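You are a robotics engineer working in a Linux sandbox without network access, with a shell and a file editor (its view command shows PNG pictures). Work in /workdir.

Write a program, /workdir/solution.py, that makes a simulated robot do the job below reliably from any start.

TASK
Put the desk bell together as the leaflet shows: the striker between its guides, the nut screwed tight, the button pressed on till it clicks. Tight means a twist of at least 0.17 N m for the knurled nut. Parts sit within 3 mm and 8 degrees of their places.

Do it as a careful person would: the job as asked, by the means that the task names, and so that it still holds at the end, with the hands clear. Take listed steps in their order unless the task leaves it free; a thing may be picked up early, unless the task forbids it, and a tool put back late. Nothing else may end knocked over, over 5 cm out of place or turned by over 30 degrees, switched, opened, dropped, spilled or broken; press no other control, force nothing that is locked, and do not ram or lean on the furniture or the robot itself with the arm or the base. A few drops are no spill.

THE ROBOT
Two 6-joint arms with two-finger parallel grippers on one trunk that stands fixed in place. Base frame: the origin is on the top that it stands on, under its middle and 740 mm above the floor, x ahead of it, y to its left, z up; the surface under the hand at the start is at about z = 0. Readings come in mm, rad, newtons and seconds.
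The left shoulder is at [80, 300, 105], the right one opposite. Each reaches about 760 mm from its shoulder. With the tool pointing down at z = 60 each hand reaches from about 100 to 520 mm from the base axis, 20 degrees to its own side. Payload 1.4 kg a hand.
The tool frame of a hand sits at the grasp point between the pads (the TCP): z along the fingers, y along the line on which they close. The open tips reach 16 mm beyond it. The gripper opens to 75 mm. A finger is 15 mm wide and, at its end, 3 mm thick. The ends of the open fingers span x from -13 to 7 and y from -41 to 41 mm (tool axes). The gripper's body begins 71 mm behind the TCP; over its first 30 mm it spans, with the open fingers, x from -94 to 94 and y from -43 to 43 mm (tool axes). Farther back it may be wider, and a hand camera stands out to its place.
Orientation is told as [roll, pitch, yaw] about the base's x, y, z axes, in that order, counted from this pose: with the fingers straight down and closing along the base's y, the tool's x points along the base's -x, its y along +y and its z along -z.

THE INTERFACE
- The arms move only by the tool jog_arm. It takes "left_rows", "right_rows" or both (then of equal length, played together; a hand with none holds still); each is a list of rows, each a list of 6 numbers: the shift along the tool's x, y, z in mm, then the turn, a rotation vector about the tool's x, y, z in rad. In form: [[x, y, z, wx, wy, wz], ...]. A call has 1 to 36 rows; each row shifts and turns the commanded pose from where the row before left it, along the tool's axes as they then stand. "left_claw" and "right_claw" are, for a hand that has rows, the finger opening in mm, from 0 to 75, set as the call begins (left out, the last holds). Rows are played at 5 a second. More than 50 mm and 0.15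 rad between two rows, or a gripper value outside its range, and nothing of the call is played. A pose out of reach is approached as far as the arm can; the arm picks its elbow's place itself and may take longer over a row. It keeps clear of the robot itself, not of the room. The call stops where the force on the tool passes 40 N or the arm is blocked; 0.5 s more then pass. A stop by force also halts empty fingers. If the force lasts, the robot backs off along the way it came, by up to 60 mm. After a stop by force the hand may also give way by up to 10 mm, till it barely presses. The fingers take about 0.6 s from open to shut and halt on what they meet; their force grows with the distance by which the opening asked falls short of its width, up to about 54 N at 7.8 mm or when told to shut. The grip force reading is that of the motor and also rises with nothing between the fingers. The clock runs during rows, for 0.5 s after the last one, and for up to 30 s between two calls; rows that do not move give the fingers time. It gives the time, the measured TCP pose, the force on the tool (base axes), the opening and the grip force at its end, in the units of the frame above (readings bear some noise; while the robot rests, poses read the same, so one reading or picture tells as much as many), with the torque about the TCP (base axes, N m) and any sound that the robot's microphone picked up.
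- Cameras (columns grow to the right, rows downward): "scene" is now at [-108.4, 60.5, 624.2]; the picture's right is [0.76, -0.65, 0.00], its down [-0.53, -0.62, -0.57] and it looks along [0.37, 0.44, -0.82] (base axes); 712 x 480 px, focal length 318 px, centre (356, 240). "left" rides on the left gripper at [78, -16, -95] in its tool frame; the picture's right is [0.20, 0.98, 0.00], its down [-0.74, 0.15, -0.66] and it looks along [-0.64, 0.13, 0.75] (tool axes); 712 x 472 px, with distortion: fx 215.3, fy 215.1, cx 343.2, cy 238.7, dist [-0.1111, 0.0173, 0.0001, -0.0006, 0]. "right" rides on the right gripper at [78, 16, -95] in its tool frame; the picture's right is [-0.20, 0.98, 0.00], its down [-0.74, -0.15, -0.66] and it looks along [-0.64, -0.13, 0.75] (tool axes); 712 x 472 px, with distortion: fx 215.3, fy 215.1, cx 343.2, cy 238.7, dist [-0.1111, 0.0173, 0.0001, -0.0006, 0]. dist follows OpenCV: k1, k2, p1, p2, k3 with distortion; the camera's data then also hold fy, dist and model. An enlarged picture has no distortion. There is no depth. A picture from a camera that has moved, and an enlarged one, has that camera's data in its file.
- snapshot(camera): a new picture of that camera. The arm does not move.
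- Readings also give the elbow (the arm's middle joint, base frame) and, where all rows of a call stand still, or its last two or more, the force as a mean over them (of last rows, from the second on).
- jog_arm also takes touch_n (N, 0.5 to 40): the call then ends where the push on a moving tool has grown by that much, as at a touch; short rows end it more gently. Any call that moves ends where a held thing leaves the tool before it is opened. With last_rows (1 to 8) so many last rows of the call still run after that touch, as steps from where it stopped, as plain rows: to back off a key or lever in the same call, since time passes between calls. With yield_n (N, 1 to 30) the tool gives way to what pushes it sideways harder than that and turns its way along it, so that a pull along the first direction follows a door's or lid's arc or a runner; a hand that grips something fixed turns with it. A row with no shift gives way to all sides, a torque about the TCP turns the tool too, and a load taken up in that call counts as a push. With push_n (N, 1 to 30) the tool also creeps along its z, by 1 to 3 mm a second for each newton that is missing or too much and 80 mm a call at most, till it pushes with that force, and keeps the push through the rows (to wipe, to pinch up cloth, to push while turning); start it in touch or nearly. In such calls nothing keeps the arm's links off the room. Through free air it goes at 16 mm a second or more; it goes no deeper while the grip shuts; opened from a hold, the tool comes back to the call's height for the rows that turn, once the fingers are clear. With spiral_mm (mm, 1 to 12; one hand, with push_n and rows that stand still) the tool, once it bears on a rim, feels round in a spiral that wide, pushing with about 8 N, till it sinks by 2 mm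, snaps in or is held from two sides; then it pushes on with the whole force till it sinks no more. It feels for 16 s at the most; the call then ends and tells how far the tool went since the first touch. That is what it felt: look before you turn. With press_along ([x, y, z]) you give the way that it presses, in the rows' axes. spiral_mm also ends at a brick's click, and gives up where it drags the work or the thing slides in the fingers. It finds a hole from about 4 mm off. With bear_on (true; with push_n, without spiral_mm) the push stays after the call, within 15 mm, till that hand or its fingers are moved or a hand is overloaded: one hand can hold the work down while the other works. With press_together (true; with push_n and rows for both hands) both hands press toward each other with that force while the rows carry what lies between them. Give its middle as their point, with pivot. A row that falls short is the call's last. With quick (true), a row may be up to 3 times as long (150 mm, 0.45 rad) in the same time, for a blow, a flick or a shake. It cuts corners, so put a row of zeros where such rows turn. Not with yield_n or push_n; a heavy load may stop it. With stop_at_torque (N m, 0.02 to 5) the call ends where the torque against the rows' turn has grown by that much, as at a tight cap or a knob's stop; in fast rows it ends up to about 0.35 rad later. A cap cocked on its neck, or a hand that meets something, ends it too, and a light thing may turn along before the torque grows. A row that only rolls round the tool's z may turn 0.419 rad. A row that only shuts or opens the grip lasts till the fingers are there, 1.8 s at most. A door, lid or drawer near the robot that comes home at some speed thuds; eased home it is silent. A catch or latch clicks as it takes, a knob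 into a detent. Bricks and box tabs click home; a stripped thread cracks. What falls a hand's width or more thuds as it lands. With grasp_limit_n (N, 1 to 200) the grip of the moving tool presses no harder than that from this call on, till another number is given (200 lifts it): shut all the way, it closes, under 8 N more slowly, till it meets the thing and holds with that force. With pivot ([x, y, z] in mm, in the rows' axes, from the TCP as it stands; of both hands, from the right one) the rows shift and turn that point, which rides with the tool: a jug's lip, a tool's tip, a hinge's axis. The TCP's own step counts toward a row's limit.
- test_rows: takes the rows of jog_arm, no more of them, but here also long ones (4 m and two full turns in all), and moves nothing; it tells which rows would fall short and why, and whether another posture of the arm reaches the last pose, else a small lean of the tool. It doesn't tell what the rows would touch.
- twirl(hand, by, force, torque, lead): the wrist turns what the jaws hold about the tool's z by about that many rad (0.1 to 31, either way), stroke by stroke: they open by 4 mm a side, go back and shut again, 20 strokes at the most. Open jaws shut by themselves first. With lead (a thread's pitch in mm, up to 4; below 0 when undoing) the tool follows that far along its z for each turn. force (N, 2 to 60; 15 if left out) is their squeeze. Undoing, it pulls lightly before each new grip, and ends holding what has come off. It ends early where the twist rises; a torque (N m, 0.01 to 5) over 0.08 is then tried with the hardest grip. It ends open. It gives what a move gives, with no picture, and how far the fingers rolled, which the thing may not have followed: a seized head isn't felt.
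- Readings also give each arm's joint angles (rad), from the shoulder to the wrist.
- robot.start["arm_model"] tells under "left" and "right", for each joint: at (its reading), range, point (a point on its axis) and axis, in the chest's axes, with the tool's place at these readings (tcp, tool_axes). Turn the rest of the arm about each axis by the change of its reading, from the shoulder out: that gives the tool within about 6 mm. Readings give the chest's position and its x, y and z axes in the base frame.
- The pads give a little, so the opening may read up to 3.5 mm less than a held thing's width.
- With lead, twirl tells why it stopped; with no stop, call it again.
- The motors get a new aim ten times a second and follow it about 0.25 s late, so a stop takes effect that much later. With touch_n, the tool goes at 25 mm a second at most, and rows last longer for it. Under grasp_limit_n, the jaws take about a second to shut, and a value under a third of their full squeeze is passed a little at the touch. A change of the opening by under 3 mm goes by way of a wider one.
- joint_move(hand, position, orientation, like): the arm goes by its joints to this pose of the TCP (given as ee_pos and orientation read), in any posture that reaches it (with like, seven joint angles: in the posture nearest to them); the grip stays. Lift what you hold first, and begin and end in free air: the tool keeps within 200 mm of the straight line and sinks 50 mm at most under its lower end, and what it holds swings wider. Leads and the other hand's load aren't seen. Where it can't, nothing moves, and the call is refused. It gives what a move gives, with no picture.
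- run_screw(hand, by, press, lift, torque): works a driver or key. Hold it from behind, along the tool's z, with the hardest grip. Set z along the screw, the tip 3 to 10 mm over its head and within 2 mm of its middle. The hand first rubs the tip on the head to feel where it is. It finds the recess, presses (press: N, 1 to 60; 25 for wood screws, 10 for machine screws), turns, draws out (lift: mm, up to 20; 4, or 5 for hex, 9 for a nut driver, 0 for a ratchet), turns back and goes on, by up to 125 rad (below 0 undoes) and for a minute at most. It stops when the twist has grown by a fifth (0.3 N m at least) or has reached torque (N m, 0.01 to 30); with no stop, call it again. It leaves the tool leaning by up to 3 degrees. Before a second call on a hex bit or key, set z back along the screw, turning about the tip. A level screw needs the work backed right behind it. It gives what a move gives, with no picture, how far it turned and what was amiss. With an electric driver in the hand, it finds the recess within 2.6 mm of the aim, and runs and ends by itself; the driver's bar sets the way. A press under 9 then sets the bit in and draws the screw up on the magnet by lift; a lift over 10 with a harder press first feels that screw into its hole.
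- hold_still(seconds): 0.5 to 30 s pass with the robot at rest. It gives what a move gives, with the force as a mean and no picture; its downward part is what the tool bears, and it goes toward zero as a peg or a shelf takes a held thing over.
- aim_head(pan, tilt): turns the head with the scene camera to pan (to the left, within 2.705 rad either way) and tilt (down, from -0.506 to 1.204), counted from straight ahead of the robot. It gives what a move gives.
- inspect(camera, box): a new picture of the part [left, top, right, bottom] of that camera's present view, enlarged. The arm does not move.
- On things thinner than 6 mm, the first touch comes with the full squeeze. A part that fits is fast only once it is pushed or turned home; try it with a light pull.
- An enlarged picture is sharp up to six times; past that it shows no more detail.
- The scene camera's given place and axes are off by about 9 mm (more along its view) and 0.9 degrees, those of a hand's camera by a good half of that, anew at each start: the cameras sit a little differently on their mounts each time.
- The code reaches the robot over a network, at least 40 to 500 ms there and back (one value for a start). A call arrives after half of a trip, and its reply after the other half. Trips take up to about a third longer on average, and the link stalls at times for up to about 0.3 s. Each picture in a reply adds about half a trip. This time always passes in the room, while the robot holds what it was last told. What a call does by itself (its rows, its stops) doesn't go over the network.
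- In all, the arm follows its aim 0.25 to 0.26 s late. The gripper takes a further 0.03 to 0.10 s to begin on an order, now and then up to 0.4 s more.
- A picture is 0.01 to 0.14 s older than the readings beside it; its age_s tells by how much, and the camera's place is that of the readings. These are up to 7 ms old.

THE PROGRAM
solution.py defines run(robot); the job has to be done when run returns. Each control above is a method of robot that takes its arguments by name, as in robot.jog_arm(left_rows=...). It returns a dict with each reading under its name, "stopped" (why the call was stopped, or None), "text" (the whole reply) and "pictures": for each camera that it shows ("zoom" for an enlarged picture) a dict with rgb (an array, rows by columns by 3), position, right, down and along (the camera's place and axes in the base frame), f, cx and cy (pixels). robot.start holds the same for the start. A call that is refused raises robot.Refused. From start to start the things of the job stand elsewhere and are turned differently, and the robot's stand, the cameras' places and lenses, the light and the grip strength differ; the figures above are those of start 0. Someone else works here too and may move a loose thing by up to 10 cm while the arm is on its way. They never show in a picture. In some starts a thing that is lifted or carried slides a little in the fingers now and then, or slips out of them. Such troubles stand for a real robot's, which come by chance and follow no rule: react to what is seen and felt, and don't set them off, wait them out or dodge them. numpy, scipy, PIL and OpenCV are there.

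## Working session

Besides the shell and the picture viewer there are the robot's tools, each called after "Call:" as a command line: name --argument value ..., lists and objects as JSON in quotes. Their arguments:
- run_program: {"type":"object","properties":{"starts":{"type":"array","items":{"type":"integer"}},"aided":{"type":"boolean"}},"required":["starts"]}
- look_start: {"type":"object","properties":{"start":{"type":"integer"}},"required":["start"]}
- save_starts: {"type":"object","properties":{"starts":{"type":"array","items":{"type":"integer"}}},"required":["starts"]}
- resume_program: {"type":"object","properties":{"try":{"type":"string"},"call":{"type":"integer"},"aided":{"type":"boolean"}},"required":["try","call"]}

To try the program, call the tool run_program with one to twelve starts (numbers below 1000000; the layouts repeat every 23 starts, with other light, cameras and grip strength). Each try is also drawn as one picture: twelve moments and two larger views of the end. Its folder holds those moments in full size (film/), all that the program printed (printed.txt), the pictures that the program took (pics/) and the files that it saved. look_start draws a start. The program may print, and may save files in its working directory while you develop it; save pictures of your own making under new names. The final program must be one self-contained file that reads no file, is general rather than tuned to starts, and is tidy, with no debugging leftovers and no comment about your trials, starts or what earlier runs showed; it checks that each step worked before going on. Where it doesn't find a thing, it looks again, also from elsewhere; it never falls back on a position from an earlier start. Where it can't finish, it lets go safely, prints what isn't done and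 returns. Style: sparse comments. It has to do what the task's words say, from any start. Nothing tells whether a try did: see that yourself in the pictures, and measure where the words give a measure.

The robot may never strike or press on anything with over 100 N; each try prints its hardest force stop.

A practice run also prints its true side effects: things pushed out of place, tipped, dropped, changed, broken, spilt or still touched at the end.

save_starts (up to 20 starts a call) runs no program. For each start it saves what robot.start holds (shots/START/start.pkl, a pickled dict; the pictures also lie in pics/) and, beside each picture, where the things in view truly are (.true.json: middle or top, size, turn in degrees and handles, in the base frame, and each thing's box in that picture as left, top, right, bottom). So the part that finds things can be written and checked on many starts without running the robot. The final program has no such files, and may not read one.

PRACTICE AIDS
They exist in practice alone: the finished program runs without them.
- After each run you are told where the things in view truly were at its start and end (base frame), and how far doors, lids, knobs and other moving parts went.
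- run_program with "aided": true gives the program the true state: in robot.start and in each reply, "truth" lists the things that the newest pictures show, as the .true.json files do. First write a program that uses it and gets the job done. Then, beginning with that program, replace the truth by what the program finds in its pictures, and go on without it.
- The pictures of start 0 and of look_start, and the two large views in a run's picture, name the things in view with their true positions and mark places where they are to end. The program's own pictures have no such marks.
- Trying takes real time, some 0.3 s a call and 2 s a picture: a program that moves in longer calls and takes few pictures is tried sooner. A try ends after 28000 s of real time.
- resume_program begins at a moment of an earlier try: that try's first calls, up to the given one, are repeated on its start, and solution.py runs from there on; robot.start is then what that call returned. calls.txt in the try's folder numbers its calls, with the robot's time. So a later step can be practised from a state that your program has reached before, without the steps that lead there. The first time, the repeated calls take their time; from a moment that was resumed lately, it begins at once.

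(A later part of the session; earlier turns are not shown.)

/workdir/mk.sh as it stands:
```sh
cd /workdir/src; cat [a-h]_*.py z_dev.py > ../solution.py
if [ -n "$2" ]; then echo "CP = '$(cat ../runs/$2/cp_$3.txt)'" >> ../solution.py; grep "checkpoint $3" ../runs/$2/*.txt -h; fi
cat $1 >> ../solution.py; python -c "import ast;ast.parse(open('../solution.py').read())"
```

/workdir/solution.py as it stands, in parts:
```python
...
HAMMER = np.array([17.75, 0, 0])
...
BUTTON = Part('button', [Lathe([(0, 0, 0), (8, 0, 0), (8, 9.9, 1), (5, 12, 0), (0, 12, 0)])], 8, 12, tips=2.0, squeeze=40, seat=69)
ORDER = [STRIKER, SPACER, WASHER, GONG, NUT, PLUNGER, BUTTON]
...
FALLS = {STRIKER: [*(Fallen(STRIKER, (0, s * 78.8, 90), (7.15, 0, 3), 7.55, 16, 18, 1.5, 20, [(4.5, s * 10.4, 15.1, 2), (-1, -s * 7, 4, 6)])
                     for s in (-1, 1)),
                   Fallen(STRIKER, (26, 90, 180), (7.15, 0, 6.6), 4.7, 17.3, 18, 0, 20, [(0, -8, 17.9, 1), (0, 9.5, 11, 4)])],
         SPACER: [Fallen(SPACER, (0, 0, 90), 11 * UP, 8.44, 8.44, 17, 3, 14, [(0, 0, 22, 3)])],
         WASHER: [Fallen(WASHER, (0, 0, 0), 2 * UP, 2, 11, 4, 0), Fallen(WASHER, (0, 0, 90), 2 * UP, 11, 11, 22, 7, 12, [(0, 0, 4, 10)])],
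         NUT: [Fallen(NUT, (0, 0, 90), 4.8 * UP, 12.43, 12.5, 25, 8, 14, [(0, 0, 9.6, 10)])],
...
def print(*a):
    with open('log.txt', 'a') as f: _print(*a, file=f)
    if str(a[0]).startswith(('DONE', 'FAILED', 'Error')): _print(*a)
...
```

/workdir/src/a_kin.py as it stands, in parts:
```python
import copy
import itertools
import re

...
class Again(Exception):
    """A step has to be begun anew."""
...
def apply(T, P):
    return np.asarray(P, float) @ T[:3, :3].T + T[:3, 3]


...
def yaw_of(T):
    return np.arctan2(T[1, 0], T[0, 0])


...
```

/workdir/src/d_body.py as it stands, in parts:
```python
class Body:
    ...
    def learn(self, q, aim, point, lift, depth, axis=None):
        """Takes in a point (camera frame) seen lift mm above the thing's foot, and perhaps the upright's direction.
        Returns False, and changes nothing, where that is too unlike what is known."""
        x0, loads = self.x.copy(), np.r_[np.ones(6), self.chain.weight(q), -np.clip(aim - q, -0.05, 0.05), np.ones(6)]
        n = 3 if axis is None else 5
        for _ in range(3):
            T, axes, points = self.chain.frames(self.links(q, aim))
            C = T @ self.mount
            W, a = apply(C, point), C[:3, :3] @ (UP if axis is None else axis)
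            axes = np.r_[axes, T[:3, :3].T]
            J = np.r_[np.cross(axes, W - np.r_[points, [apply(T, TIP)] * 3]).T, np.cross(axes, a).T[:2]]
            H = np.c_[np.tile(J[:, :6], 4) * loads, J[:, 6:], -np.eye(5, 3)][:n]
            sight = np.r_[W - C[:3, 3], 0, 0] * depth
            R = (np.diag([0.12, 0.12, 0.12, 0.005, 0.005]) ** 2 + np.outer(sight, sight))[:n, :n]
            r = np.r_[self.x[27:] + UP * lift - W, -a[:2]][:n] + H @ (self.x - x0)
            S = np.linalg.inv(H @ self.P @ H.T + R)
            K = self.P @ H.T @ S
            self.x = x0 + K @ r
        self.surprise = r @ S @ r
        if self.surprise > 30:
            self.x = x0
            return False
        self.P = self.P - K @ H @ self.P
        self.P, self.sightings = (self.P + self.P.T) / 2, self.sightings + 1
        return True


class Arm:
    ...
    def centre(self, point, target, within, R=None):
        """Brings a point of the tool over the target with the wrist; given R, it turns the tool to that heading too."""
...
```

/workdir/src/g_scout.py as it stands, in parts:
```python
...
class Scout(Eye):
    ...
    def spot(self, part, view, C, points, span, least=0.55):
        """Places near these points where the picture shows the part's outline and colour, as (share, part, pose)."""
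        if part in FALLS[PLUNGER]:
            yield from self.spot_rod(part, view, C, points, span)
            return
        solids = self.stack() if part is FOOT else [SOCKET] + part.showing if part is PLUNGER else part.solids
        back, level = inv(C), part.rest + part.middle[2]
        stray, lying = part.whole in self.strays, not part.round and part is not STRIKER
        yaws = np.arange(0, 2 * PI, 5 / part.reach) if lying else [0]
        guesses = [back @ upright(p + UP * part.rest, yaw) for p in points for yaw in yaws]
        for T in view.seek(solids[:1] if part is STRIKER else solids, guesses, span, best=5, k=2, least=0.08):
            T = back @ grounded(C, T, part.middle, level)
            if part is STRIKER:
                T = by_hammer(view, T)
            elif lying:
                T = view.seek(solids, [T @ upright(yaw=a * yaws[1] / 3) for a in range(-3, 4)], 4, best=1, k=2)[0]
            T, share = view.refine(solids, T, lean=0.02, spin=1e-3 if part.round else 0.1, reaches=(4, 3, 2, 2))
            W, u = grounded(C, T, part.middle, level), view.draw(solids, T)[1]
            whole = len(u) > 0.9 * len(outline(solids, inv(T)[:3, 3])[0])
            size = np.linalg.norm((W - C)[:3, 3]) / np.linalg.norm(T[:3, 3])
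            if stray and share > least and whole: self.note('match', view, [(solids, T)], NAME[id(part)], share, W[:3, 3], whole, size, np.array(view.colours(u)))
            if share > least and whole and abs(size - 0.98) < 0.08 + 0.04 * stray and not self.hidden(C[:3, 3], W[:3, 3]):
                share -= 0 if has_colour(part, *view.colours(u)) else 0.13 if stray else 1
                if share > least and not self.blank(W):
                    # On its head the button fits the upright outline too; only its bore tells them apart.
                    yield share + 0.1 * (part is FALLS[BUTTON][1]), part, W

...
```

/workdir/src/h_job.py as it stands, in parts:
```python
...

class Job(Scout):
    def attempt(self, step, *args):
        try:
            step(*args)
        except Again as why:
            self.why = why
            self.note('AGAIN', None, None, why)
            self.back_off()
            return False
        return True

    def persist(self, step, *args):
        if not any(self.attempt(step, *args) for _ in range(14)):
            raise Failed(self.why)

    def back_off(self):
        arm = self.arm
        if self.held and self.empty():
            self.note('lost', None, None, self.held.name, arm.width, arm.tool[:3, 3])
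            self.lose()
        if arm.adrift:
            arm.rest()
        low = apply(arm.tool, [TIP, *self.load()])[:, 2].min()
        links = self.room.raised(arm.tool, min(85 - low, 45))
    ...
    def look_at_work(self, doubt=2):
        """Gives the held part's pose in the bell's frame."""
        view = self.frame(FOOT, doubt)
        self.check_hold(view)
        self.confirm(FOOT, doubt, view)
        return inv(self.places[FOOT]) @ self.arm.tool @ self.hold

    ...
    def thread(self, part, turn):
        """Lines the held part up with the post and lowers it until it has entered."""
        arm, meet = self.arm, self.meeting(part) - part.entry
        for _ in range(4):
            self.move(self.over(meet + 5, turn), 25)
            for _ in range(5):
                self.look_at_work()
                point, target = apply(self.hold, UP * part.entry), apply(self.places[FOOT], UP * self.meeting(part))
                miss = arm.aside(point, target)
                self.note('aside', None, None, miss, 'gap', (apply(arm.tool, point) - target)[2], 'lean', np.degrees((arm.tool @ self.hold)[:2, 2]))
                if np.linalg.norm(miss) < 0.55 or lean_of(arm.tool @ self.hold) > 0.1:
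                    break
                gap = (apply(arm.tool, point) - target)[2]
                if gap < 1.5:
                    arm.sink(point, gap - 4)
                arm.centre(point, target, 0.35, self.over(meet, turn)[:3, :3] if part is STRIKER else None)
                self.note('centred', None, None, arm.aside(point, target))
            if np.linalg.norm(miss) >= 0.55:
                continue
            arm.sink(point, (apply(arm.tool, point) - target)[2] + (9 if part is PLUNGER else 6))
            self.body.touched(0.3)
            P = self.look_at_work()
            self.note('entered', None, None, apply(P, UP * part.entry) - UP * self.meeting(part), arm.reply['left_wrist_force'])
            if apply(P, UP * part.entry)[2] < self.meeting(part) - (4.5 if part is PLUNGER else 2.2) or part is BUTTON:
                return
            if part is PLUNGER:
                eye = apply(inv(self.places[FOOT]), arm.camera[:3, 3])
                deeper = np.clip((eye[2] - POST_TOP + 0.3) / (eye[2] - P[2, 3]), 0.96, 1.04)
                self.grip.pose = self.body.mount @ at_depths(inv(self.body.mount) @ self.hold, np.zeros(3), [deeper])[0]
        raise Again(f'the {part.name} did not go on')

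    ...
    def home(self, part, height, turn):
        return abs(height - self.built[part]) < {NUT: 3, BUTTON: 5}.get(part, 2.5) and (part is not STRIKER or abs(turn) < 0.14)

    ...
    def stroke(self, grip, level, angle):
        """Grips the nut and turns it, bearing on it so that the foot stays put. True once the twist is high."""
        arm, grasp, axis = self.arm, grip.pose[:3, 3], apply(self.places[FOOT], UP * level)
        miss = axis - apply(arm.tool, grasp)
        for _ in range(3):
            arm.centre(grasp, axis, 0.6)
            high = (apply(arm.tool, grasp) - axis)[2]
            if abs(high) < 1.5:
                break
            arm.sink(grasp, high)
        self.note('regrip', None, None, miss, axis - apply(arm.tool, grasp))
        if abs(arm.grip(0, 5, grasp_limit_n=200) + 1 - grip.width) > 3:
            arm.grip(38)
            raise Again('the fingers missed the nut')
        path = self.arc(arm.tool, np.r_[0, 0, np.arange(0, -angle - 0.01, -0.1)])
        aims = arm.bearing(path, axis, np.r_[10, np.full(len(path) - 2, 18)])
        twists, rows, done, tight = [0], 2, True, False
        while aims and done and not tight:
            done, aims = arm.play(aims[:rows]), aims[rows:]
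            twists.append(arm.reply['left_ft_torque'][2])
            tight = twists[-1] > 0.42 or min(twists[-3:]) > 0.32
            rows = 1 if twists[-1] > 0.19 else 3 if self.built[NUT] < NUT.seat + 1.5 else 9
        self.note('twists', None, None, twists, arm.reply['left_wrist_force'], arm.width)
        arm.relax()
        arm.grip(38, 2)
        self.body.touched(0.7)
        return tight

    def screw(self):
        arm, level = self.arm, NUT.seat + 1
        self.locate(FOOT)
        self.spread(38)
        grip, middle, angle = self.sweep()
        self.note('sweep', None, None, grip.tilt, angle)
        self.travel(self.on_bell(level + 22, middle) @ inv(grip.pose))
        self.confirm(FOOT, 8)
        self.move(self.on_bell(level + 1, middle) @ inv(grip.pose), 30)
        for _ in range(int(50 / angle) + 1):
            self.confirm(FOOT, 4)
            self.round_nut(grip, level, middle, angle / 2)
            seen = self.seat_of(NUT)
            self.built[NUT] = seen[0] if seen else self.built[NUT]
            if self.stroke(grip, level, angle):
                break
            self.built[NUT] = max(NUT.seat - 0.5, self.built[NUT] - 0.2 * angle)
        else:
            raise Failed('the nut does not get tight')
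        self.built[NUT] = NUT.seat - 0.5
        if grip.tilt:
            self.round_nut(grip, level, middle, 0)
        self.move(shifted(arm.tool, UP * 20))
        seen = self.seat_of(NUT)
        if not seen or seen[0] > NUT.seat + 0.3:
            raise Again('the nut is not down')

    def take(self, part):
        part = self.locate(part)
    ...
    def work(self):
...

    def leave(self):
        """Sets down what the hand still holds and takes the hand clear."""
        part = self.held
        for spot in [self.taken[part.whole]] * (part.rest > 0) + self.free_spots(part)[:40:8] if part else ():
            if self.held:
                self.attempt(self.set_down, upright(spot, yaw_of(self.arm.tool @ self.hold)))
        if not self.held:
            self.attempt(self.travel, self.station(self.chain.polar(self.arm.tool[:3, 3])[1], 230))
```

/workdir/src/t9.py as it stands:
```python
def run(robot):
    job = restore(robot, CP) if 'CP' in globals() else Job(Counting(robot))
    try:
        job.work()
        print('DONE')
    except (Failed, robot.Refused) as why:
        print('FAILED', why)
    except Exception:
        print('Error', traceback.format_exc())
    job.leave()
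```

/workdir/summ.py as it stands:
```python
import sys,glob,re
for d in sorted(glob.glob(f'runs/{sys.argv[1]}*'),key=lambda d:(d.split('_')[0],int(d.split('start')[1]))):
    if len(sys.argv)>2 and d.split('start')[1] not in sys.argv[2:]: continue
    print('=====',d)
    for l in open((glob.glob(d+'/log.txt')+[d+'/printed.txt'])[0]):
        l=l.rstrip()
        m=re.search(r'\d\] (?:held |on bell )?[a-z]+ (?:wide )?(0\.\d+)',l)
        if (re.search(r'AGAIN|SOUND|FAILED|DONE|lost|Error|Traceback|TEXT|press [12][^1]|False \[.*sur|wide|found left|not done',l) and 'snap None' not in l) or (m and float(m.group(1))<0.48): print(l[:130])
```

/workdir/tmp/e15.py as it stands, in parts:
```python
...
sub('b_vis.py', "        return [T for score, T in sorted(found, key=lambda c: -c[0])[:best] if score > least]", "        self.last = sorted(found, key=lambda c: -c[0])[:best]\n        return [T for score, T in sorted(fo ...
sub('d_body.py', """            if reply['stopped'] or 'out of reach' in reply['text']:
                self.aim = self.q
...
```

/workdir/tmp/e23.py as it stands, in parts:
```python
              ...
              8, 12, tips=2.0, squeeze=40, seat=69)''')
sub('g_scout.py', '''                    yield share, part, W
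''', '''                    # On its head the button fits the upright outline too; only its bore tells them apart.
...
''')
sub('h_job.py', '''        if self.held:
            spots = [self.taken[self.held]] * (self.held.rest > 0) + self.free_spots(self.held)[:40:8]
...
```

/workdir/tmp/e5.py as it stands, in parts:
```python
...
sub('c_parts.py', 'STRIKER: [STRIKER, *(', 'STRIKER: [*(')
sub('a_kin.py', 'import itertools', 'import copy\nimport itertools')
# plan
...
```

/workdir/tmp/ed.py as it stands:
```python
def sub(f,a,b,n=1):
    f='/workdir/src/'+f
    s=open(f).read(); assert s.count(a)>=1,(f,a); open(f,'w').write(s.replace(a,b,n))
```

```bash
cd /workdir && cp -r src tmp/src_bak5 && cat > tmp/e24.py <<'EOF'
from ed import sub
sub('g_scout.py', 'share + 0.1 * (part is FALLS[BUTTON][1])', 'share + 0.08 * (part is FALLS[BUTTON][1])')
sub('a_kin.py', '''import copy
import itertools
''', '''"""Puts the desk bell together with the left arm.

Parts are found by matching their outlines, from the head first and then from the hand. Each close look also
corrects a model of the arm's errors, so that a held part can be lined up with the post to half a millimetre.
"""
import contextlib
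import copy
import itertools
''')
sub('d_body.py', '''        self.surprise = r @ S @ r
        if self.surprise > 30:
''', '''        self.surprise = r @ S @ r  #dev
        if r @ S @ r > 30:
''')
sub('h_job.py', '''class Job(Scout):
    def attempt(self, step, *args):
        try:
            step(*args)
        except Again as why:
            self.why = why
            self.note('AGAIN', None, None, why)
            self.back_off()
            return False
        return True
''', '''class Job(Scout):
    """The steps of the leaflet, each one checked and begun anew where it didn't work."""

    why, tight = None, False

    def attempt(self, step, *args):
        try:
            step(*args)
            return True
        except (Again, self.robot.Refused) as why:
            self.why = why
            self.note('AGAIN', None, None, why)
        with contextlib.suppress(Again, self.robot.Refused):
            self.back_off()
        return False
''')
sub('h_job.py', '''        miss = axis - apply(arm.tool, grasp)
        for _ in range(3):
            arm.centre(grasp, axis, 0.6)''', '''        miss = axis - apply(arm.tool, grasp)  #dev
        for _ in range(3):
            arm.centre(grasp, axis, 0.6)''')
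sub('h_job.py', '''                P = self.look_at_work()
                self.note('yaw', None, None, np.degrees(yaw_of(P)), apply(P, [[0, 0, 0], HAMMER]))
''', '''                self.look_at_work()
''')
sub('h_job.py', '''            raise Again('the nut is not down')
''', '''            raise Again('the nut is not down')
        self.tight = True
''')
sub('h_job.py', '''    def leave(self):''', '''    def undone(self):
        steps = [f'put on the {part.name}' for part in ORDER if part not in self.done]
        return steps + ['tighten the nut'] * (not self.tight) + ['click the button home'] * (not (BUTTON in self.done and self.arm.clicked))

    def leave(self):''')
open('/workdir/src/y_run.py','w').write('''

def run(robot):
    job = Job(robot)
    try:
        job.work()
    except Exception as why:
        print(f'Stopped: {why}. Still to do: {", ".join(job.undone())}.')
    else:
        print('The bell is together: nut tight, button clicked home.')
    job.leave()
''')
EOF
./py tmp/e24.py
cat > mkfinal.py <<'EOF'
import ast, glob, re, sys
src = ''.join(open(f).read() for f in sorted(glob.glob('/workdir/src/[a-h]_*.py')) + ['/workdir/src/y_run.py'])
lines, drop = src.split('\n'), set()
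def is_note(n):
    return isinstance(n, ast.Expr) and isinstance(n.value, ast.Call) and isinstance(n.value.func, ast.Attribute) and n.value.func.attr in ('note', 'mark')
for n in ast.walk(ast.parse(src)):
    if is_note(n):
        drop |= set(range(n.lineno - 1, n.end_lineno))
out = '\n'.join(l for i, l in enumerate(lines) if i not in drop and not l.endswith('#dev'))
ast.parse(out)
assert not re.search(r'NAME\[|\.note\(|\.mark\(|#dev', out)
open(sys.argv[1] if len(sys.argv) > 1 else '/workdir/solution.py', 'w').write(out)
print(len(out.split('\n')), 'lines; longest', max(map(len, out.split('\n'))))
EOF
python mkfinal.py tmp/final.py; python -m pyflakes tmp/final.py 2>&1 | head; awk 'length>135{print FILENAME": "FNR": "length}' tmp/final.py; sh mk.sh t9.py
```

```text
1889 lines; longest 152
python3.13: No module named pyflakes
tmp/final.py: 410: 137
tmp/final.py: 455: 146
tmp/final.py: 456: 137
tmp/final.py: 463: 137
tmp/final.py: 470: 140
tmp/final.py: 474: 138
tmp/final.py: 477: 140
tmp/final.py: 884: 143
tmp/final.py: 933: 138
tmp/final.py: 1025: 145
tmp/final.py: 1035: 150
tmp/final.py: 1067: 152
tmp/final.py: 1194: 145
tmp/final.py: 1304: 144
tmp/final.py: 1524: 138
tmp/final.py: 1868: 140
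```

Call:
run_program --starts '[412,413,414,415,416,417,418,419,420,421,422,424]'

```text
start 412: the program ran to its end; ended at 813 s after 514 calls; force stops 0; side effects: none; picture: runs/066_start412/film.png
truly, at the start (base frame, mm): bell foot middle [311.0, 268.0, 28.0], turned 136.0 degrees; bell striker middle [356.0, 585.0, 8.0], turned -26.0 degrees; bell spacer middle [264.0, 363.0, 11.0], turned -169.0 degrees; fibre washer middle [471.0, 441.0, 16.0], turned -143.0 degrees; bell gong middle [330.0, 452.0, 14.0], turned 163.0 degrees; knurled nut middle [355.0, 347.0, 5.0], turned 81.0 degrees; bell button middle [195.0, 292.0, 6.0], turned -112.0 degrees; bell parts board middle [511.0, 471.0, 13.0], turned -143.0 degrees
truly, at the end (base frame, mm): bell foot middle [266.0, 249.0, 28.0], turned 136.0 degrees; bell striker middle [260.0, 254.0, 20.0], turned 135.0 degrees; bell spacer middle [266.0, 248.0, 28.0], turned 57.0 degrees; fibre washer middle [266.0, 249.0, 41.0], turned -103.0 degrees; bell gong middle [266.0, 248.0, 31.0], turned 17.0 degrees; bell plunger middle [266.0, 249.0, 48.0], turned -105.0 degrees; knurled nut middle [266.0, 249.0, 50.0], turned 131.0 degrees; bell button middle [266.0, 249.0, 75.0], turned -52.0 degrees; bell leaflet middle [488.0, 156.0, 133.0], turned -128.0 degrees; bell parts board middle [511.0, 471.0, 13.0], turned -143.0 degrees
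DONE

start 413: the program ran to its end; ended at 886 s after 650 calls; force stops 0; side effects: none; picture: runs/066_start413/film.png
truly, at the start (base frame, mm): bell foot middle [430.0, 633.0, 28.0], turned 26.0 degrees; bell striker middle [342.0, 380.0, 8.0], turned 75.0 degrees; bell spacer middle [261.0, 423.0, 11.0], turned 35.0 degrees; fibre washer middle [491.0, 336.0, 16.0], turned -123.0 degrees; bell gong middle [270.0, 297.0, 14.0], turned 64.0 degrees; knurled nut middle [230.0, 161.0, 5.0], turned -53.0 degrees; bell button middle [291.0, 180.0, 6.0], turned -136.0 degrees; bell parts board middle [519.0, 378.0, 13.0], turned -123.0 degrees
truly, at the end (base frame, mm): bell foot middle [432.0, 632.0, 28.0], turned 24.0 degrees; bell striker middle [439.0, 636.0, 20.0], turned 20.0 degrees; bell spacer middle [431.0, 633.0, 28.0], turned 125.0 degrees; bell gong middle [431.0, 632.0, 31.0], turned 156.0 degrees; knurled nut middle [432.0, 632.0, 50.0], turned 132.0 degrees; bell button middle [431.0, 632.0, 75.0], turned 24.0 degrees; bell parts board middle [519.0, 379.0, 13.0], turned -123.0 degrees
DONE

start 414: the program ran to its end; ended at 976 s after 631 calls; force stops 0; side effects: bell spacer on the floor; picture: runs/066_start414/film.png
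truly, at the start (base frame, mm): bell foot middle [376.0, 316.0, 28.0], turned -31.0 degrees; bell striker middle [333.0, 417.0, 8.0], turned 178.0 degrees; bell spacer middle [422.0, 439.0, 11.0], turned 176.0 degrees; fibre washer middle [515.0, 464.0, 16.0], turned -131.0 degrees; bell gong middle [199.0, 180.0, 14.0], turned 120.0 degrees; bell plunger middle [581.0, 539.0, 36.0], turned -131.0 degrees; knurled nut middle [257.0, 392.0, 5.0], turned -163.0 degrees; bell button middle [155.0, 297.0, 6.0], turned 129.0 degrees; bell leaflet middle [563.0, 111.0, 133.0], turned -135.0 degrees; bell parts board middle [548.0, 502.0, 13.0], turned -131.0 degrees
truly, at the end (base frame, mm): bell foot middle [375.0, 316.0, 28.0], turned -31.0 degrees; bell striker middle [382.0, 313.0, 21.0], turned -32.0 degrees; bell spacer middle [169.0, 642.0, -732.0], turned -115.0 degrees; fibre washer middle [515.0, 464.0, 16.0], turned -131.0 degrees; bell gong middle [199.0, 180.0, 14.0], turned 120.0 degrees; bell plunger middle [581.0, 539.0, 36.0], turned -131.0 degrees; knurled nut middle [257.0, 392.0, 5.0], turned -163.0 degrees; bell button middle [155.0, 297.0, 6.0], turned 129.0 degrees; bell parts board middle [548.0, 502.0, 13.0], turned -131.0 degrees
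FAILED the spacer is not where it was

start 415: the program ran to its end; ended at 676 s after 548 calls; force stops 0; side effects: none; picture: runs/066_start415/film.png
truly, at the start (base frame, mm): bell foot middle [280.0, 373.0, 28.0], turned -81.0 degrees; bell striker middle [419.0, 412.0, 8.0], turned 60.0 degrees; bell spacer middle [530.0, 391.0, 11.0], turned -171.0 degrees; bell gong middle [242.0, 221.0, 14.0], turned 153.0 degrees; bell plunger middle [578.0, 538.0, 36.0], turned -152.0 degrees; knurled nut middle [311.0, 278.0, 5.0], turned -50.0 degrees; bell button middle [144.0, 317.0, 6.0], turned -152.0 degrees; bell parts board middle [534.0, 515.0, 13.0], turned -152.0 degrees
truly, at the end (base frame, mm): bell foot middle [278.0, 374.0, 28.0], turned -84.0 degrees; bell striker middle [279.0, 367.0, 20.0], turned -89.0 degrees; bell gong middle [278.0, 374.0, 31.0], turned -85.0 degrees; bell plunger middle [278.0, 374.0, 48.0], turned -86.0 degrees; knurled nut middle [278.0, 374.0, 50.0], turned 39.0 degrees; bell button middle [278.0, 374.0, 75.0], turned -76.0 degrees; bell parts board middle [533.0, 514.0, 13.0], turned -152.0 degrees; bell leaflet middle [606.0, 225.0, 133.0], turned -130.0 degrees
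DONE

start 416: the program ran to its end; ended at 766 s after 584 calls; force stops 0; side effects: none; picture: runs/066_start416/film.png
truly, at the start (base frame, mm): bell foot middle [413.0, 333.0, 28.0], turned 160.0 degrees; bell striker middle [418.0, 502.0, 8.0], turned -34.0 degrees; bell spacer middle [273.0, 352.0, 11.0], turned 157.0 degrees; bell gong middle [307.0, 270.0, 14.0], turned -77.0 degrees; bell plunger middle [581.0, 480.0, 36.0], turned -155.0 degrees; knurled nut middle [230.0, 397.0, 5.0], turned -108.0 degrees; bell button middle [128.0, 243.0, 6.0], turned -107.0 degrees; bell parts board middle [536.0, 460.0, 13.0], turned -155.0 degrees
truly, at the end (base frame, mm): bell foot middle [412.0, 334.0, 28.0], turned 154.0 degrees; bell striker middle [405.0, 337.0, 20.0], turned 149.0 degrees; bell spacer middle [412.0, 334.0, 28.0], turned -155.0 degrees; bell gong middle [412.0, 334.0, 31.0], turned -150.0 degrees; bell plunger middle [412.0, 333.0, 48.0], turned -87.0 degrees; knurled nut middle [412.0, 334.0, 50.0], turned 121.0 degrees; bell button middle [412.0, 333.0, 75.0], turned 165.0 degrees; bell leaflet middle [563.0, 134.0, 133.0], turned -130.0 degrees; bell parts board middle [535.0, 459.0, 13.0], turned -155.0 degrees
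DONE

start 417: the program ran to its end; ended at 666 s after 472 calls; force stops 0; side effects: none; picture: runs/066_start417/film.png
truly, at the start (base frame, mm): bell foot middle [350.0, 391.0, 28.0], turned -56.0 degrees; bell striker middle [315.0, 533.0, 8.0], turned -163.0 degrees; bell spacer middle [429.0, 475.0, 11.0], turned 80.0 degrees; fibre washer middle [512.0, 432.0, 16.0], turned -124.0 degrees; bell gong middle [239.0, 451.0, 14.0], turned 44.0 degrees; knurled nut middle [269.0, 256.0, 5.0], turned -170.0 degrees; bell button middle [171.0, 179.0, 6.0], turned 106.0 degrees; bell parts board middle [540.0, 473.0, 13.0], turned -124.0 degrees
truly, at the end (base frame, mm): bell foot middle [348.0, 390.0, 28.0], turned -59.0 degrees; bell gong middle [348.0, 391.0, 31.0], turned -99.0 degrees; bell plunger middle [348.0, 390.0, 48.0], turned -55.0 degrees; knurled nut middle [348.0, 390.0, 50.0], turned 112.0 degrees; bell button middle [348.0, 390.0, 75.0], turned 129.0 degrees; bell leaflet middle [587.0, 264.0, 133.0], turned -129.0 degrees; bell parts board middle [541.0, 474.0, 13.0], turned -124.0 degrees
DONE

start 418: the program ran to its end; ended at 739 s after 533 calls; force stops 0; side effects: none; picture: runs/066_start418/film.png
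truly, at the start (base frame, mm): bell foot middle [406.0, 314.0, 28.0], turned 146.0 degrees; bell striker middle [445.0, 419.0, 8.0], turned -57.0 degrees; bell spacer middle [330.0, 610.0, 11.0], turned 2.0 degrees; bell gong middle [266.0, 244.0, 14.0], turned -13.0 degrees; knurled nut middle [224.0, 367.0, 5.0], turned 73.0 degrees; bell button middle [109.0, 219.0, 6.0], turned 23.0 degrees; bell leaflet middle [631.0, 203.0, 133.0], turned -133.0 degrees; bell parts board middle [557.0, 476.0, 13.0], turned -118.0 degrees
truly, at the end (base frame, mm): bell foot middle [403.0, 314.0, 28.0], turned 143.0 degrees; bell striker middle [397.0, 319.0, 20.0], turned 138.0 degrees; bell spacer middle [404.0, 314.0, 28.0], turned 37.0 degrees; bell gong middle [404.0, 315.0, 31.0], turned 50.0 degrees; knurled nut middle [403.0, 314.0, 50.0], turned 92.0 degrees; bell button middle [403.0, 315.0, 75.0], turned 134.0 degrees; bell leaflet middle [631.0, 203.0, 133.0], turned -133.0 degrees; bell parts board middle [558.0, 476.0, 13.0], turned -119.0 degrees
DONE

start 419: the program ran to its end; ended at 682 s after 481 calls; force stops 0; side effects: none; picture: runs/066_start419/film.png
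truly, at the start (base frame, mm): bell foot middle [257.0, 363.0, 28.0], turned -12.0 degrees; bell striker middle [418.0, 524.0, 8.0], turned 160.0 degrees; bell spacer middle [468.0, 331.0, 11.0], turned -111.0 degrees; fibre washer middle [541.0, 447.0, 16.0], turned -112.0 degrees; bell gong middle [394.0, 283.0, 14.0], turned -27.0 degrees; bell plunger middle [578.0, 539.0, 36.0], turned -112.0 degrees; knurled nut middle [209.0, 231.0, 5.0], turned -144.0 degrees; bell button middle [137.0, 335.0, 6.0], turned 11.0 degrees; bell parts board middle [559.0, 494.0, 13.0], turned -112.0 degrees
truly, at the end (base frame, mm): bell foot middle [256.0, 363.0, 28.0], turned -14.0 degrees; bell striker middle [263.0, 361.0, 20.0], turned -13.0 degrees; bell gong middle [257.0, 363.0, 31.0], turned 73.0 degrees; bell plunger middle [256.0, 363.0, 48.0], turned 178.0 degrees; knurled nut middle [256.0, 363.0, 50.0], turned -49.0 degrees; bell button middle [256.0, 363.0, 75.0], turned -147.0 degrees; bell parts board middle [559.0, 493.0, 13.0], turned -112.0 degrees; bell leaflet middle [607.0, 212.0, 133.0], turned -121.0 degrees
DONE

start 420: the program ran to its end; ended at 670 s after 465 calls; force stops 0; side effects: none; picture: runs/066_start420/film.png
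truly, at the start (base frame, mm): bell foot middle [262.0, 364.0, 28.0], turned 149.0 degrees; bell striker middle [441.0, 408.0, 8.0], turned 125.0 degrees; bell spacer middle [336.0, 428.0, 11.0], turned -52.0 degrees; fibre washer middle [478.0, 504.0, 16.0], turned -102.0 degrees; bell gong middle [416.0, 307.0, 14.0], turned 150.0 degrees; bell plunger middle [500.0, 601.0, 36.0], turned -102.0 degrees; knurled nut middle [300.0, 237.0, 5.0], turned -137.0 degrees; bell button middle [154.0, 204.0, 6.0], turned -72.0 degrees; bell leaflet middle [553.0, 121.0, 133.0], turned -132.0 degrees; bell parts board middle [488.0, 553.0, 13.0], turned -102.0 degrees
truly, at the end (base frame, mm): bell foot middle [261.0, 364.0, 28.0], turned 147.0 degrees; bell striker middle [255.0, 368.0, 20.0], turned 146.0 degrees; bell spacer middle [262.0, 364.0, 28.0], turned -160.0 degrees; fibre washer middle [262.0, 364.0, 41.0], turned 153.0 degrees; bell gong middle [262.0, 364.0, 31.0], turned 57.0 degrees; bell plunger middle [261.0, 364.0, 48.0], turned 170.0 degrees; knurled nut middle [261.0, 364.0, 50.0], turned 136.0 degrees; bell button middle [262.0, 364.0, 75.0], turned -149.0 degrees; bell parts board middle [489.0, 553.0, 13.0], turned -103.0 degrees; bell leaflet middle [553.0, 121.0, 133.0], turned -132.0 degrees
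DONE

start 421: the program ran to its end; ended at 1362 s after 835 calls; force stops 0; side effects: none; picture: runs/066_start421/film.png
truly, at the start (base frame, mm): bell foot middle [290.0, 346.0, 28.0], turned -85.0 degrees; bell striker middle [271.0, 460.0, 8.0], turned 160.0 degrees; bell spacer middle [484.0, 540.0, 11.0], turned -20.0 degrees; fibre washer middle [441.0, 347.0, 16.0], turned -118.0 degrees; bell gong middle [238.0, 207.0, 14.0], turned 8.0 degrees; bell plunger middle [488.0, 434.0, 36.0], turned -118.0 degrees; knurled nut middle [171.0, 108.0, 5.0], turned -104.0 degrees; bell button middle [162.0, 189.0, 6.0], turned -135.0 degrees; bell parts board middle [464.0, 391.0, 13.0], turned -118.0 degrees; bell leaflet middle [490.0, 101.0, 133.0], turned -125.0 degrees
truly, at the end (base frame, mm): bell foot middle [290.0, 346.0, 28.0], turned -87.0 degrees; bell striker middle [291.0, 338.0, 20.0], turned -88.0 degrees; bell spacer middle [290.0, 346.0, 28.0], turned 37.0 degrees; fibre washer middle [290.0, 345.0, 41.0], turned -37.0 degrees; bell gong middle [290.0, 345.0, 31.0], turned 157.0 degrees; bell plunger middle [290.0, 346.0, 48.0], turned -44.0 degrees; knurled nut middle [290.0, 346.0, 50.0], turned 33.0 degrees; bell button middle [290.0, 346.0, 75.0], turned 61.0 degrees; bell parts board middle [466.0, 391.0, 13.0], turned -118.0 degrees; bell leaflet middle [490.0, 101.0, 133.0], turned -125.0 degrees
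DONE

start 422: the program ran to its end; ended at 746 s after 482 calls; force stops 0; side effects: none; picture: runs/066_start422/film.png
truly, at the start (base frame, mm): bell foot middle [221.0, 127.0, 28.0], turned 98.0 degrees; bell striker middle [299.0, 369.0, 8.0], turned 177.0 degrees; bell spacer middle [363.0, 449.0, 11.0], turned -25.0 degrees; fibre washer middle [310.0, 279.0, 16.0], turned -153.0 degrees; bell gong middle [148.0, 241.0, 14.0], turned 55.0 degrees; bell plunger middle [398.0, 325.0, 36.0], turned -153.0 degrees; knurled nut middle [115.0, 70.0, 5.0], turned 23.0 degrees; bell button middle [-8.0, 249.0, 6.0], turned -35.0 degrees; bell parts board middle [354.0, 302.0, 13.0], turned -153.0 degrees; bell leaflet middle [357.0, -45.0, 133.0], turned -147.0 degrees
truly, at the end (base frame, mm): bell foot middle [221.0, 128.0, 28.0], turned 95.0 degrees; bell striker middle [220.0, 135.0, 20.0], turned 94.0 degrees; bell spacer middle [221.0, 128.0, 28.0], turned 170.0 degrees; fibre washer middle [221.0, 129.0, 41.0], turned 56.0 degrees; bell gong middle [221.0, 129.0, 31.0], turned -101.0 degrees; bell plunger middle [221.0, 128.0, 48.0], turned 68.0 degrees; knurled nut middle [221.0, 128.0, 50.0], turned -56.0 degrees; bell button middle [221.0, 129.0, 75.0], turned -149.0 degrees; bell leaflet middle [357.0, -45.0, 133.0], turned -147.0 degrees; bell parts board middle [357.0, 303.0, 13.0], turned -153.0 degrees
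DONE

start 424: the program ran to its end; ended at 904 s after 1108 calls; force stops 0; side effects: none; picture: runs/066_start424/film.png
truly, at the start (base frame, mm): bell foot middle [235.0, 174.0, 28.0], turned -118.0 degrees; bell striker middle [172.0, 316.0, 8.0], turned -123.0 degrees; bell spacer middle [140.0, 221.0, 11.0], turned 76.0 degrees; fibre washer middle [412.0, 274.0, 16.0], turned -108.0 degrees; bell gong middle [170.0, 70.0, 14.0], turned -14.0 degrees; bell plunger middle [442.0, 368.0, 36.0], turned -108.0 degrees; knurled nut middle [80.0, 136.0, 5.0], turned 11.0 degrees; bell button middle [23.0, 166.0, 6.0], turned -121.0 degrees; bell parts board middle [427.0, 321.0, 13.0], turned -108.0 degrees; bell leaflet middle [445.0, 30.0, 133.0], turned -123.0 degrees
truly, at the end (base frame, mm): fibre washer middle [235.0, 173.0, 41.0], turned -84.0 degrees; bell plunger middle [235.0, 174.0, 48.0], turned -67.0 degrees; bell button middle [23.0, 166.0, 6.0], turned -121.0 degrees; bell leaflet middle [445.0, 30.0, 133.0], turned -123.0 degrees
FAILED the button is out of reach
```

```bash
cd /workdir; python summ.py 066 | cut -c1-200
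```

```text
===== runs/066_start412
  57.0 [5] foot 0.180 False [315.02 273.63  -0.  ] 140.109 moved [0. 0. 0.] sur 3.099 scale 1.025
  57.0 [6] foot 0.247 False [315.02 273.63  -0.  ] 140.109 moved [0. 0. 0.] sur 3.099 scale 0.954
  57.0 AGAIN the foot is not where it was
  63.8 found left foot 0.814 [271.22 251.19   0.  ] 0.000
 714.6 SOUND/STOP jog_arm None stopped in row 9 (left hand): the held thing left the tool; the commanded pose is now the measured 
 714.6 TEXT jog_arm ['stopped in row 9 (left hand): the held thing left the tool; the commanded pose is now the measured one']
 715.6 AGAIN the arm was stopped on its way
 715.6 lost button 0.000 [260.82 266.59 101.83]
 722.4 found left button 0.957 [235.03 317.95   0.  ] -0.000
DONE
===== runs/066_start413
 232.1 SOUND/STOP jog_arm None stopped in row 4 (left hand): the held thing left the tool; the commanded pose is now the measured 
 232.1 TEXT jog_arm ['stopped in row 4 (left hand): the held thing left the tool; the commanded pose is now the measured one']
 232.9 AGAIN the gong is not held as it was
 232.9 lost gong 14.600 [271.16 296.71  44.49]
 239.0 found left gong 0.589 [278.07 299.56   0.  ] 0.001
 284.9 aside [ 0.27 -0.43] gap 0.291 lean [ 1.86 -1.2 ]
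DONE
===== runs/066_start414
 146.3 AGAIN the striker has to be gripped anew
 212.4 [41] spacer 0.063 False [423.66 443.03   0.01] -157.499 moved [0. 0. 0.] sur 0.218 scale 1.000
 212.4 [42] spacer 0.047 False [423.66 443.03   0.01] -157.499 moved [0. 0. 0.] sur 0.218 scale 1.107
 212.4 AGAIN the spacer is not where it was
 222.0 found left spacer 0.682 [374.09 473.34  -0.  ] 0.001
 252.5 SOUND/STOP jog_arm None stopped in row 10 (left hand): the held thing left the tool; the commanded pose is now the measured
 252.5 TEXT jog_arm ['stopped in row 10 (left hand): the held thing left the tool; the commanded pose is now the measured one']
 253.6 AGAIN the arm was stopped on its way
 253.6 lost spacer 0.000 [378.35 417.8  114.14]
 258.2 found left spacer 0.588 [309.39 581.12  -0.  ] -0.001
 311.9 SOUND/STOP jog_arm thud stopped in row 8 (left hand): the held thing left the tool; the commanded pose is now the measured 
 311.9 TEXT jog_arm ['stopped in row 8 (left hand): the held thing left the tool; the commanded pose is now the measured one']
 313.0 AGAIN the arm was stopped on its way
 313.0 lost spacer 0.000 [340.47 522.38 116.47]
 317.9 found left spacer0 0.580 [430.55 602.68  -0.  ] 140.408
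 345.3 AGAIN the spacer is not to be made out
 350.9 found left spacer0 0.605 [460.08 672.81  -0.  ] -43.343
 378.7 AGAIN the spacer is not to be made out
 398.1 found left spacer0 0.672 [281.77 637.11  -0.  ] -144.690
 425.9 AGAIN the spacer is not to be made out
 444.1 found left spacer0 0.657 [283.26 638.    -0.  ] -145.035
 471.8 AGAIN the spacer is not to be made out
 489.5 found left spacer0 0.595 [266.81 621.36  -0.  ] 35.137
 516.3 AGAIN the spacer is not to be made out
 533.6 found left spacer0 0.571 [246.24 647.66  -0.  ] 31.036
 560.0 AGAIN the spacer is not to be made out
 578.1 found left spacer0 0.555 [247.19 644.63  -0.  ] 30.540
 606.3 [89] spacer 0.135 False [261.06 624.9   -0.  ] -44.458 moved [0. 0. 0.] sur 4.331 scale 0.978
 606.3 [90] spacer 0.184 False [261.06 624.9   -0.  ] -44.458 moved [0. 0. 0.] sur 4.331 scale 1.147
 606.3 AGAIN the spacer is not where it was
 642.0 found left spacer0 0.561 [270.89 688.7   -0.  ] -57.736
 669.4 AGAIN the spacer is not to be made out
 799.8 AGAIN the spacer is not to be made out
 805.4 found left spacer0 0.579 [293.98 656.58  -0.  ] -42.837
 830.3 AGAIN the spacer is not to be made out
 966.5 [149] spacer 0.244 False [334.8  785.    -0.01] -71.576 moved [0. 0. 0.] sur 0.268 scale 0.983
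 966.5 [150] spacer 0.277 False [334.8  785.    -0.01] -71.576 moved [0. 0. 0.] sur 0.268 scale 0.955
 966.5 AGAIN the spacer is not where it was
FAILED the spacer is not where it was
===== runs/066_start415
  74.0 [12] striker 0.066 False [404.83 406.94  -0.01] 60.763 moved [0. 0. 0.] sur 0.221 scale 1.022
  74.0 [13] striker 0.109 False [404.83 406.94  -0.01] 60.763 moved [0. 0. 0.] sur 0.221 scale 0.987
  74.0 AGAIN the striker is not where it was
  81.6 found left striker 0.686 [450.46 425.69   0.  ] 32.681
 229.9 SOUND/STOP jog_arm None stopped in row 8 (left hand): the held thing left the tool; the commanded pose is now the measured 
 229.9 TEXT jog_arm ['stopped in row 8 (left hand): the held thing left the tool; the commanded pose is now the measured one']
 230.7 AGAIN the arm was stopped on its way
 230.7 lost gong 28.100 [231.17 224.44  97.63]
 234.6 found left gong 0.591 [244.49 214.57  -0.  ] -0.000
 572.0 [136] plunger 0.239 False [554.11 533.81   8.  ] -0.001 moved [0. 0. 0.] sur 1.765 scale 0.915
 572.0 [137] plunger 0.225 False [554.11 533.81   8.  ] -0.001 moved [0. 0. 0.] sur 1.765 scale 0.882
 572.0 AGAIN the plunger is not where it was
 576.2 found left plunger 0.639 [565.52 540.26   8.  ] -0.001
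DONE
===== runs/066_start416
 234.1 SOUND/STOP jog_arm None stopped in row 8 (left hand): the held thing left the tool; the commanded pose is now the measured 
 234.1 TEXT jog_arm ['stopped in row 8 (left hand): the held thing left the tool; the commanded pose is now the measured one']
 234.9 AGAIN the arm was stopped on its way
 234.9 lost gong 27.300 [317.08 269.79 100.11]
 238.8 found left gong 0.718 [346.5  290.46  -0.  ] 0.000
DONE
===== runs/066_start417
DONE
===== runs/066_start418
DONE
===== runs/066_start419
DONE
===== runs/066_start420
DONE
===== runs/066_start421
 104.5 SOUND/STOP jog_arm None stopped in row 8 (left hand): the held thing left the tool; the commanded pose is now the measured 
 104.5 TEXT jog_arm ['stopped in row 8 (left hand): the held thing left the tool; the commanded pose is now the measured one']
 105.4 AGAIN the arm was stopped on its way
 105.4 lost striker 0.000 [283.77 453.    95.93]
 110.3 found left striker2 0.678 [350.6  448.78  -0.  ] 81.496
 152.9 [27] striker 0.365 False [351.18 449.46  -0.  ] 80.921 moved [0. 0. 0.] sur 3.210 scale 0.986
 152.9 [28] striker 0.400 False [351.18 449.46  -0.  ] 80.921 moved [0. 0. 0.] sur 3.210 scale 0.970
 152.9 AGAIN the striker is not where it was
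 159.9 found left striker0 0.643 [444.3  316.28   0.  ] 62.176
 201.4 AGAIN the striker is not to be made out
 208.3 found left striker2 0.654 [351.97 449.39  -0.  ] 82.025
 249.4 [66] striker 0.373 False [351.86 448.34  -0.  ] 81.172 moved [0. 0. 0.] sur 3.210 scale 0.997
 249.4 [67] striker 0.392 False [351.86 448.34  -0.  ] 81.172 moved [0. 0. 0.] sur 3.210 scale 0.927
 249.4 AGAIN the striker is not where it was
 256.3 found left striker2 0.675 [350.92 448.63  -0.  ] 82.780
 298.9 [94] striker 0.389 False [351.85 449.34  -0.  ] 75.456 moved [0. 0. 0.] sur 3.210 scale 0.994
 298.9 [95] striker 0.417 True [352.1  449.26  -0.01] 75.442 moved [ 0.25 -0.08 -0.01] sur 1.012 scale 0.980
 309.7 [96] striker 0.390 False [352.1  449.26  -0.01] 75.442 moved [0. 0. 0.] sur 1.012 scale 0.970
 309.7 [97] striker 0.406 True [354.5  436.02  -0.05] 69.289 moved [  2.4  -13.23  -0.04] sur 5.611 scale 0.957
 313.2 [98] striker 0.421 True [353.39 437.23  -0.05] 69.778 moved [-1.12  1.21  0.  ] sur 3.176 scale 1.009
 315.9 [99] striker 0.191 False [353.39 437.23  -0.05] 69.778 moved [0. 0. 0.] sur 3.176 scale 0.966
 315.9 [100] striker 0.126 False [353.39 437.23  -0.05] 69.778 moved [0. 0. 0.] sur 3.176 scale 0.904
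 315.9 AGAIN the striker is not where it was
 326.4 found left striker2 0.685 [354.75 446.48   0.  ] 102.507
 385.6 [139] striker 0.476 True [354.63 447.72   0.  ] 111.096 moved [-0.15 -0.02  0.01] sur 1.155 scale 1.014
 392.0 [140] striker 0.477 True [354.66 448.14  -0.01] 112.016 moved [ 0.03  0.41 -0.01] sur 2.740 scale 0.983
 415.0 AGAIN the striker had to be stood up
 425.2 found left striker2 0.728 [312.41 452.67  -0.  ] -166.062
 479.1 [174] striker 0.470 True [312.98 452.49  -0.1 ] -176.600 moved [ 0.85  0.12 -0.1 ] sur 4.595 scale 0.981
 504.7 SOUND/STOP jog_arm None stopped in row 31 (left hand): the held thing left the tool; the commanded pose is now the measured
 504.7 TEXT jog_arm ['stopped in row 31 (left hand): the held thing left the tool; the commanded pose is now the measured one']
 505.6 AGAIN the striker is not held as it was
 505.6 lost striker 0.000 [290.96 476.9   59.48]
 514.9 found left striker 0.664 [329.74 539.35   0.  ] -20.140
 749.2 [266] gong 0.090 False [241.37 204.16  -0.01] 157.500 moved [0. 0. 0.] sur 0.156 scale 1.027
 749.2 [267] gong 0.107 False [241.37 204.16  -0.01] 157.500 moved [0. 0. 0.] sur 0.156 scale 0.950
 749.2 AGAIN the gong is not where it was
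 760.5 found left gong 0.606 [248.69 126.04  -0.  ] -0.000
 767.2 [268] gong 0.472 True [249.   125.81  -0.04] -0.000 moved [ 0.31 -0.23 -0.04] sur 2.288 scale 0.988
DONE
===== runs/066_start422
 732.6 press 16 [-0.2, -1.3, 14.1] [-2.4   3.36 72.52] True
DONE
===== runs/066_start424
 241.7 [67] gong 0.478 True [188.3   66.76  -0.09] 0.000 moved [ 6.72 -3.2  -0.09] sur 11.933 scale 0.974
 652.7 AGAIN the button is out of reach
 679.7 found left button 0.921 [ 40.81 161.66   0.  ] 0.000
 692.9 TEXT jog_arm ["left hand out of reach, approached as far as the arm can: row 2 (row 2: the arm would meet the robot's body;
 693.7 AGAIN the arm was stopped
 696.0 AGAIN the button is out of reach
 712.3 found left button 0.914 [ 40.59 161.63   0.  ] 0.000
 718.1 AGAIN the button is out of reach
 729.9 found left button 0.899 [ 40.48 162.1    0.  ] 0.000
 735.3 AGAIN the button is out of reach
 747.2 found left button 0.922 [ 40.39 161.44   0.  ] 0.000
 752.7 AGAIN the button is out of reach
 765.3 found left button 0.908 [ 40.01 162.28   0.  ] 0.000
 770.7 AGAIN the button is out of reach
 783.5 found left button 0.911 [ 40.19 161.77   0.  ] 0.000
 789.0 AGAIN the button is out of reach
 800.5 found left button 0.903 [ 39.59 162.15   0.  ] 0.000
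 805.8 AGAIN the button is out of reach
 818.2 found left button 0.924 [ 40.28 161.2    0.  ] 0.000
 823.5 AGAIN the button is out of reach
 835.2 found left button 0.922 [ 39.61 162.     0.  ] 0.000
 840.8 AGAIN the button is out of reach
 853.0 found left button 0.907 [ 40.24 162.32   0.  ] 0.000
 858.4 AGAIN the button is out of reach
 870.5 found left button 0.906 [ 40.25 162.2    0.  ] 0.000
 876.0 AGAIN the button is out of reach
 887.5 found left button 0.910 [ 40.08 161.93   0.  ] 0.000
 892.9 AGAIN the button is out of reach
FAILED the button is out of reach
```

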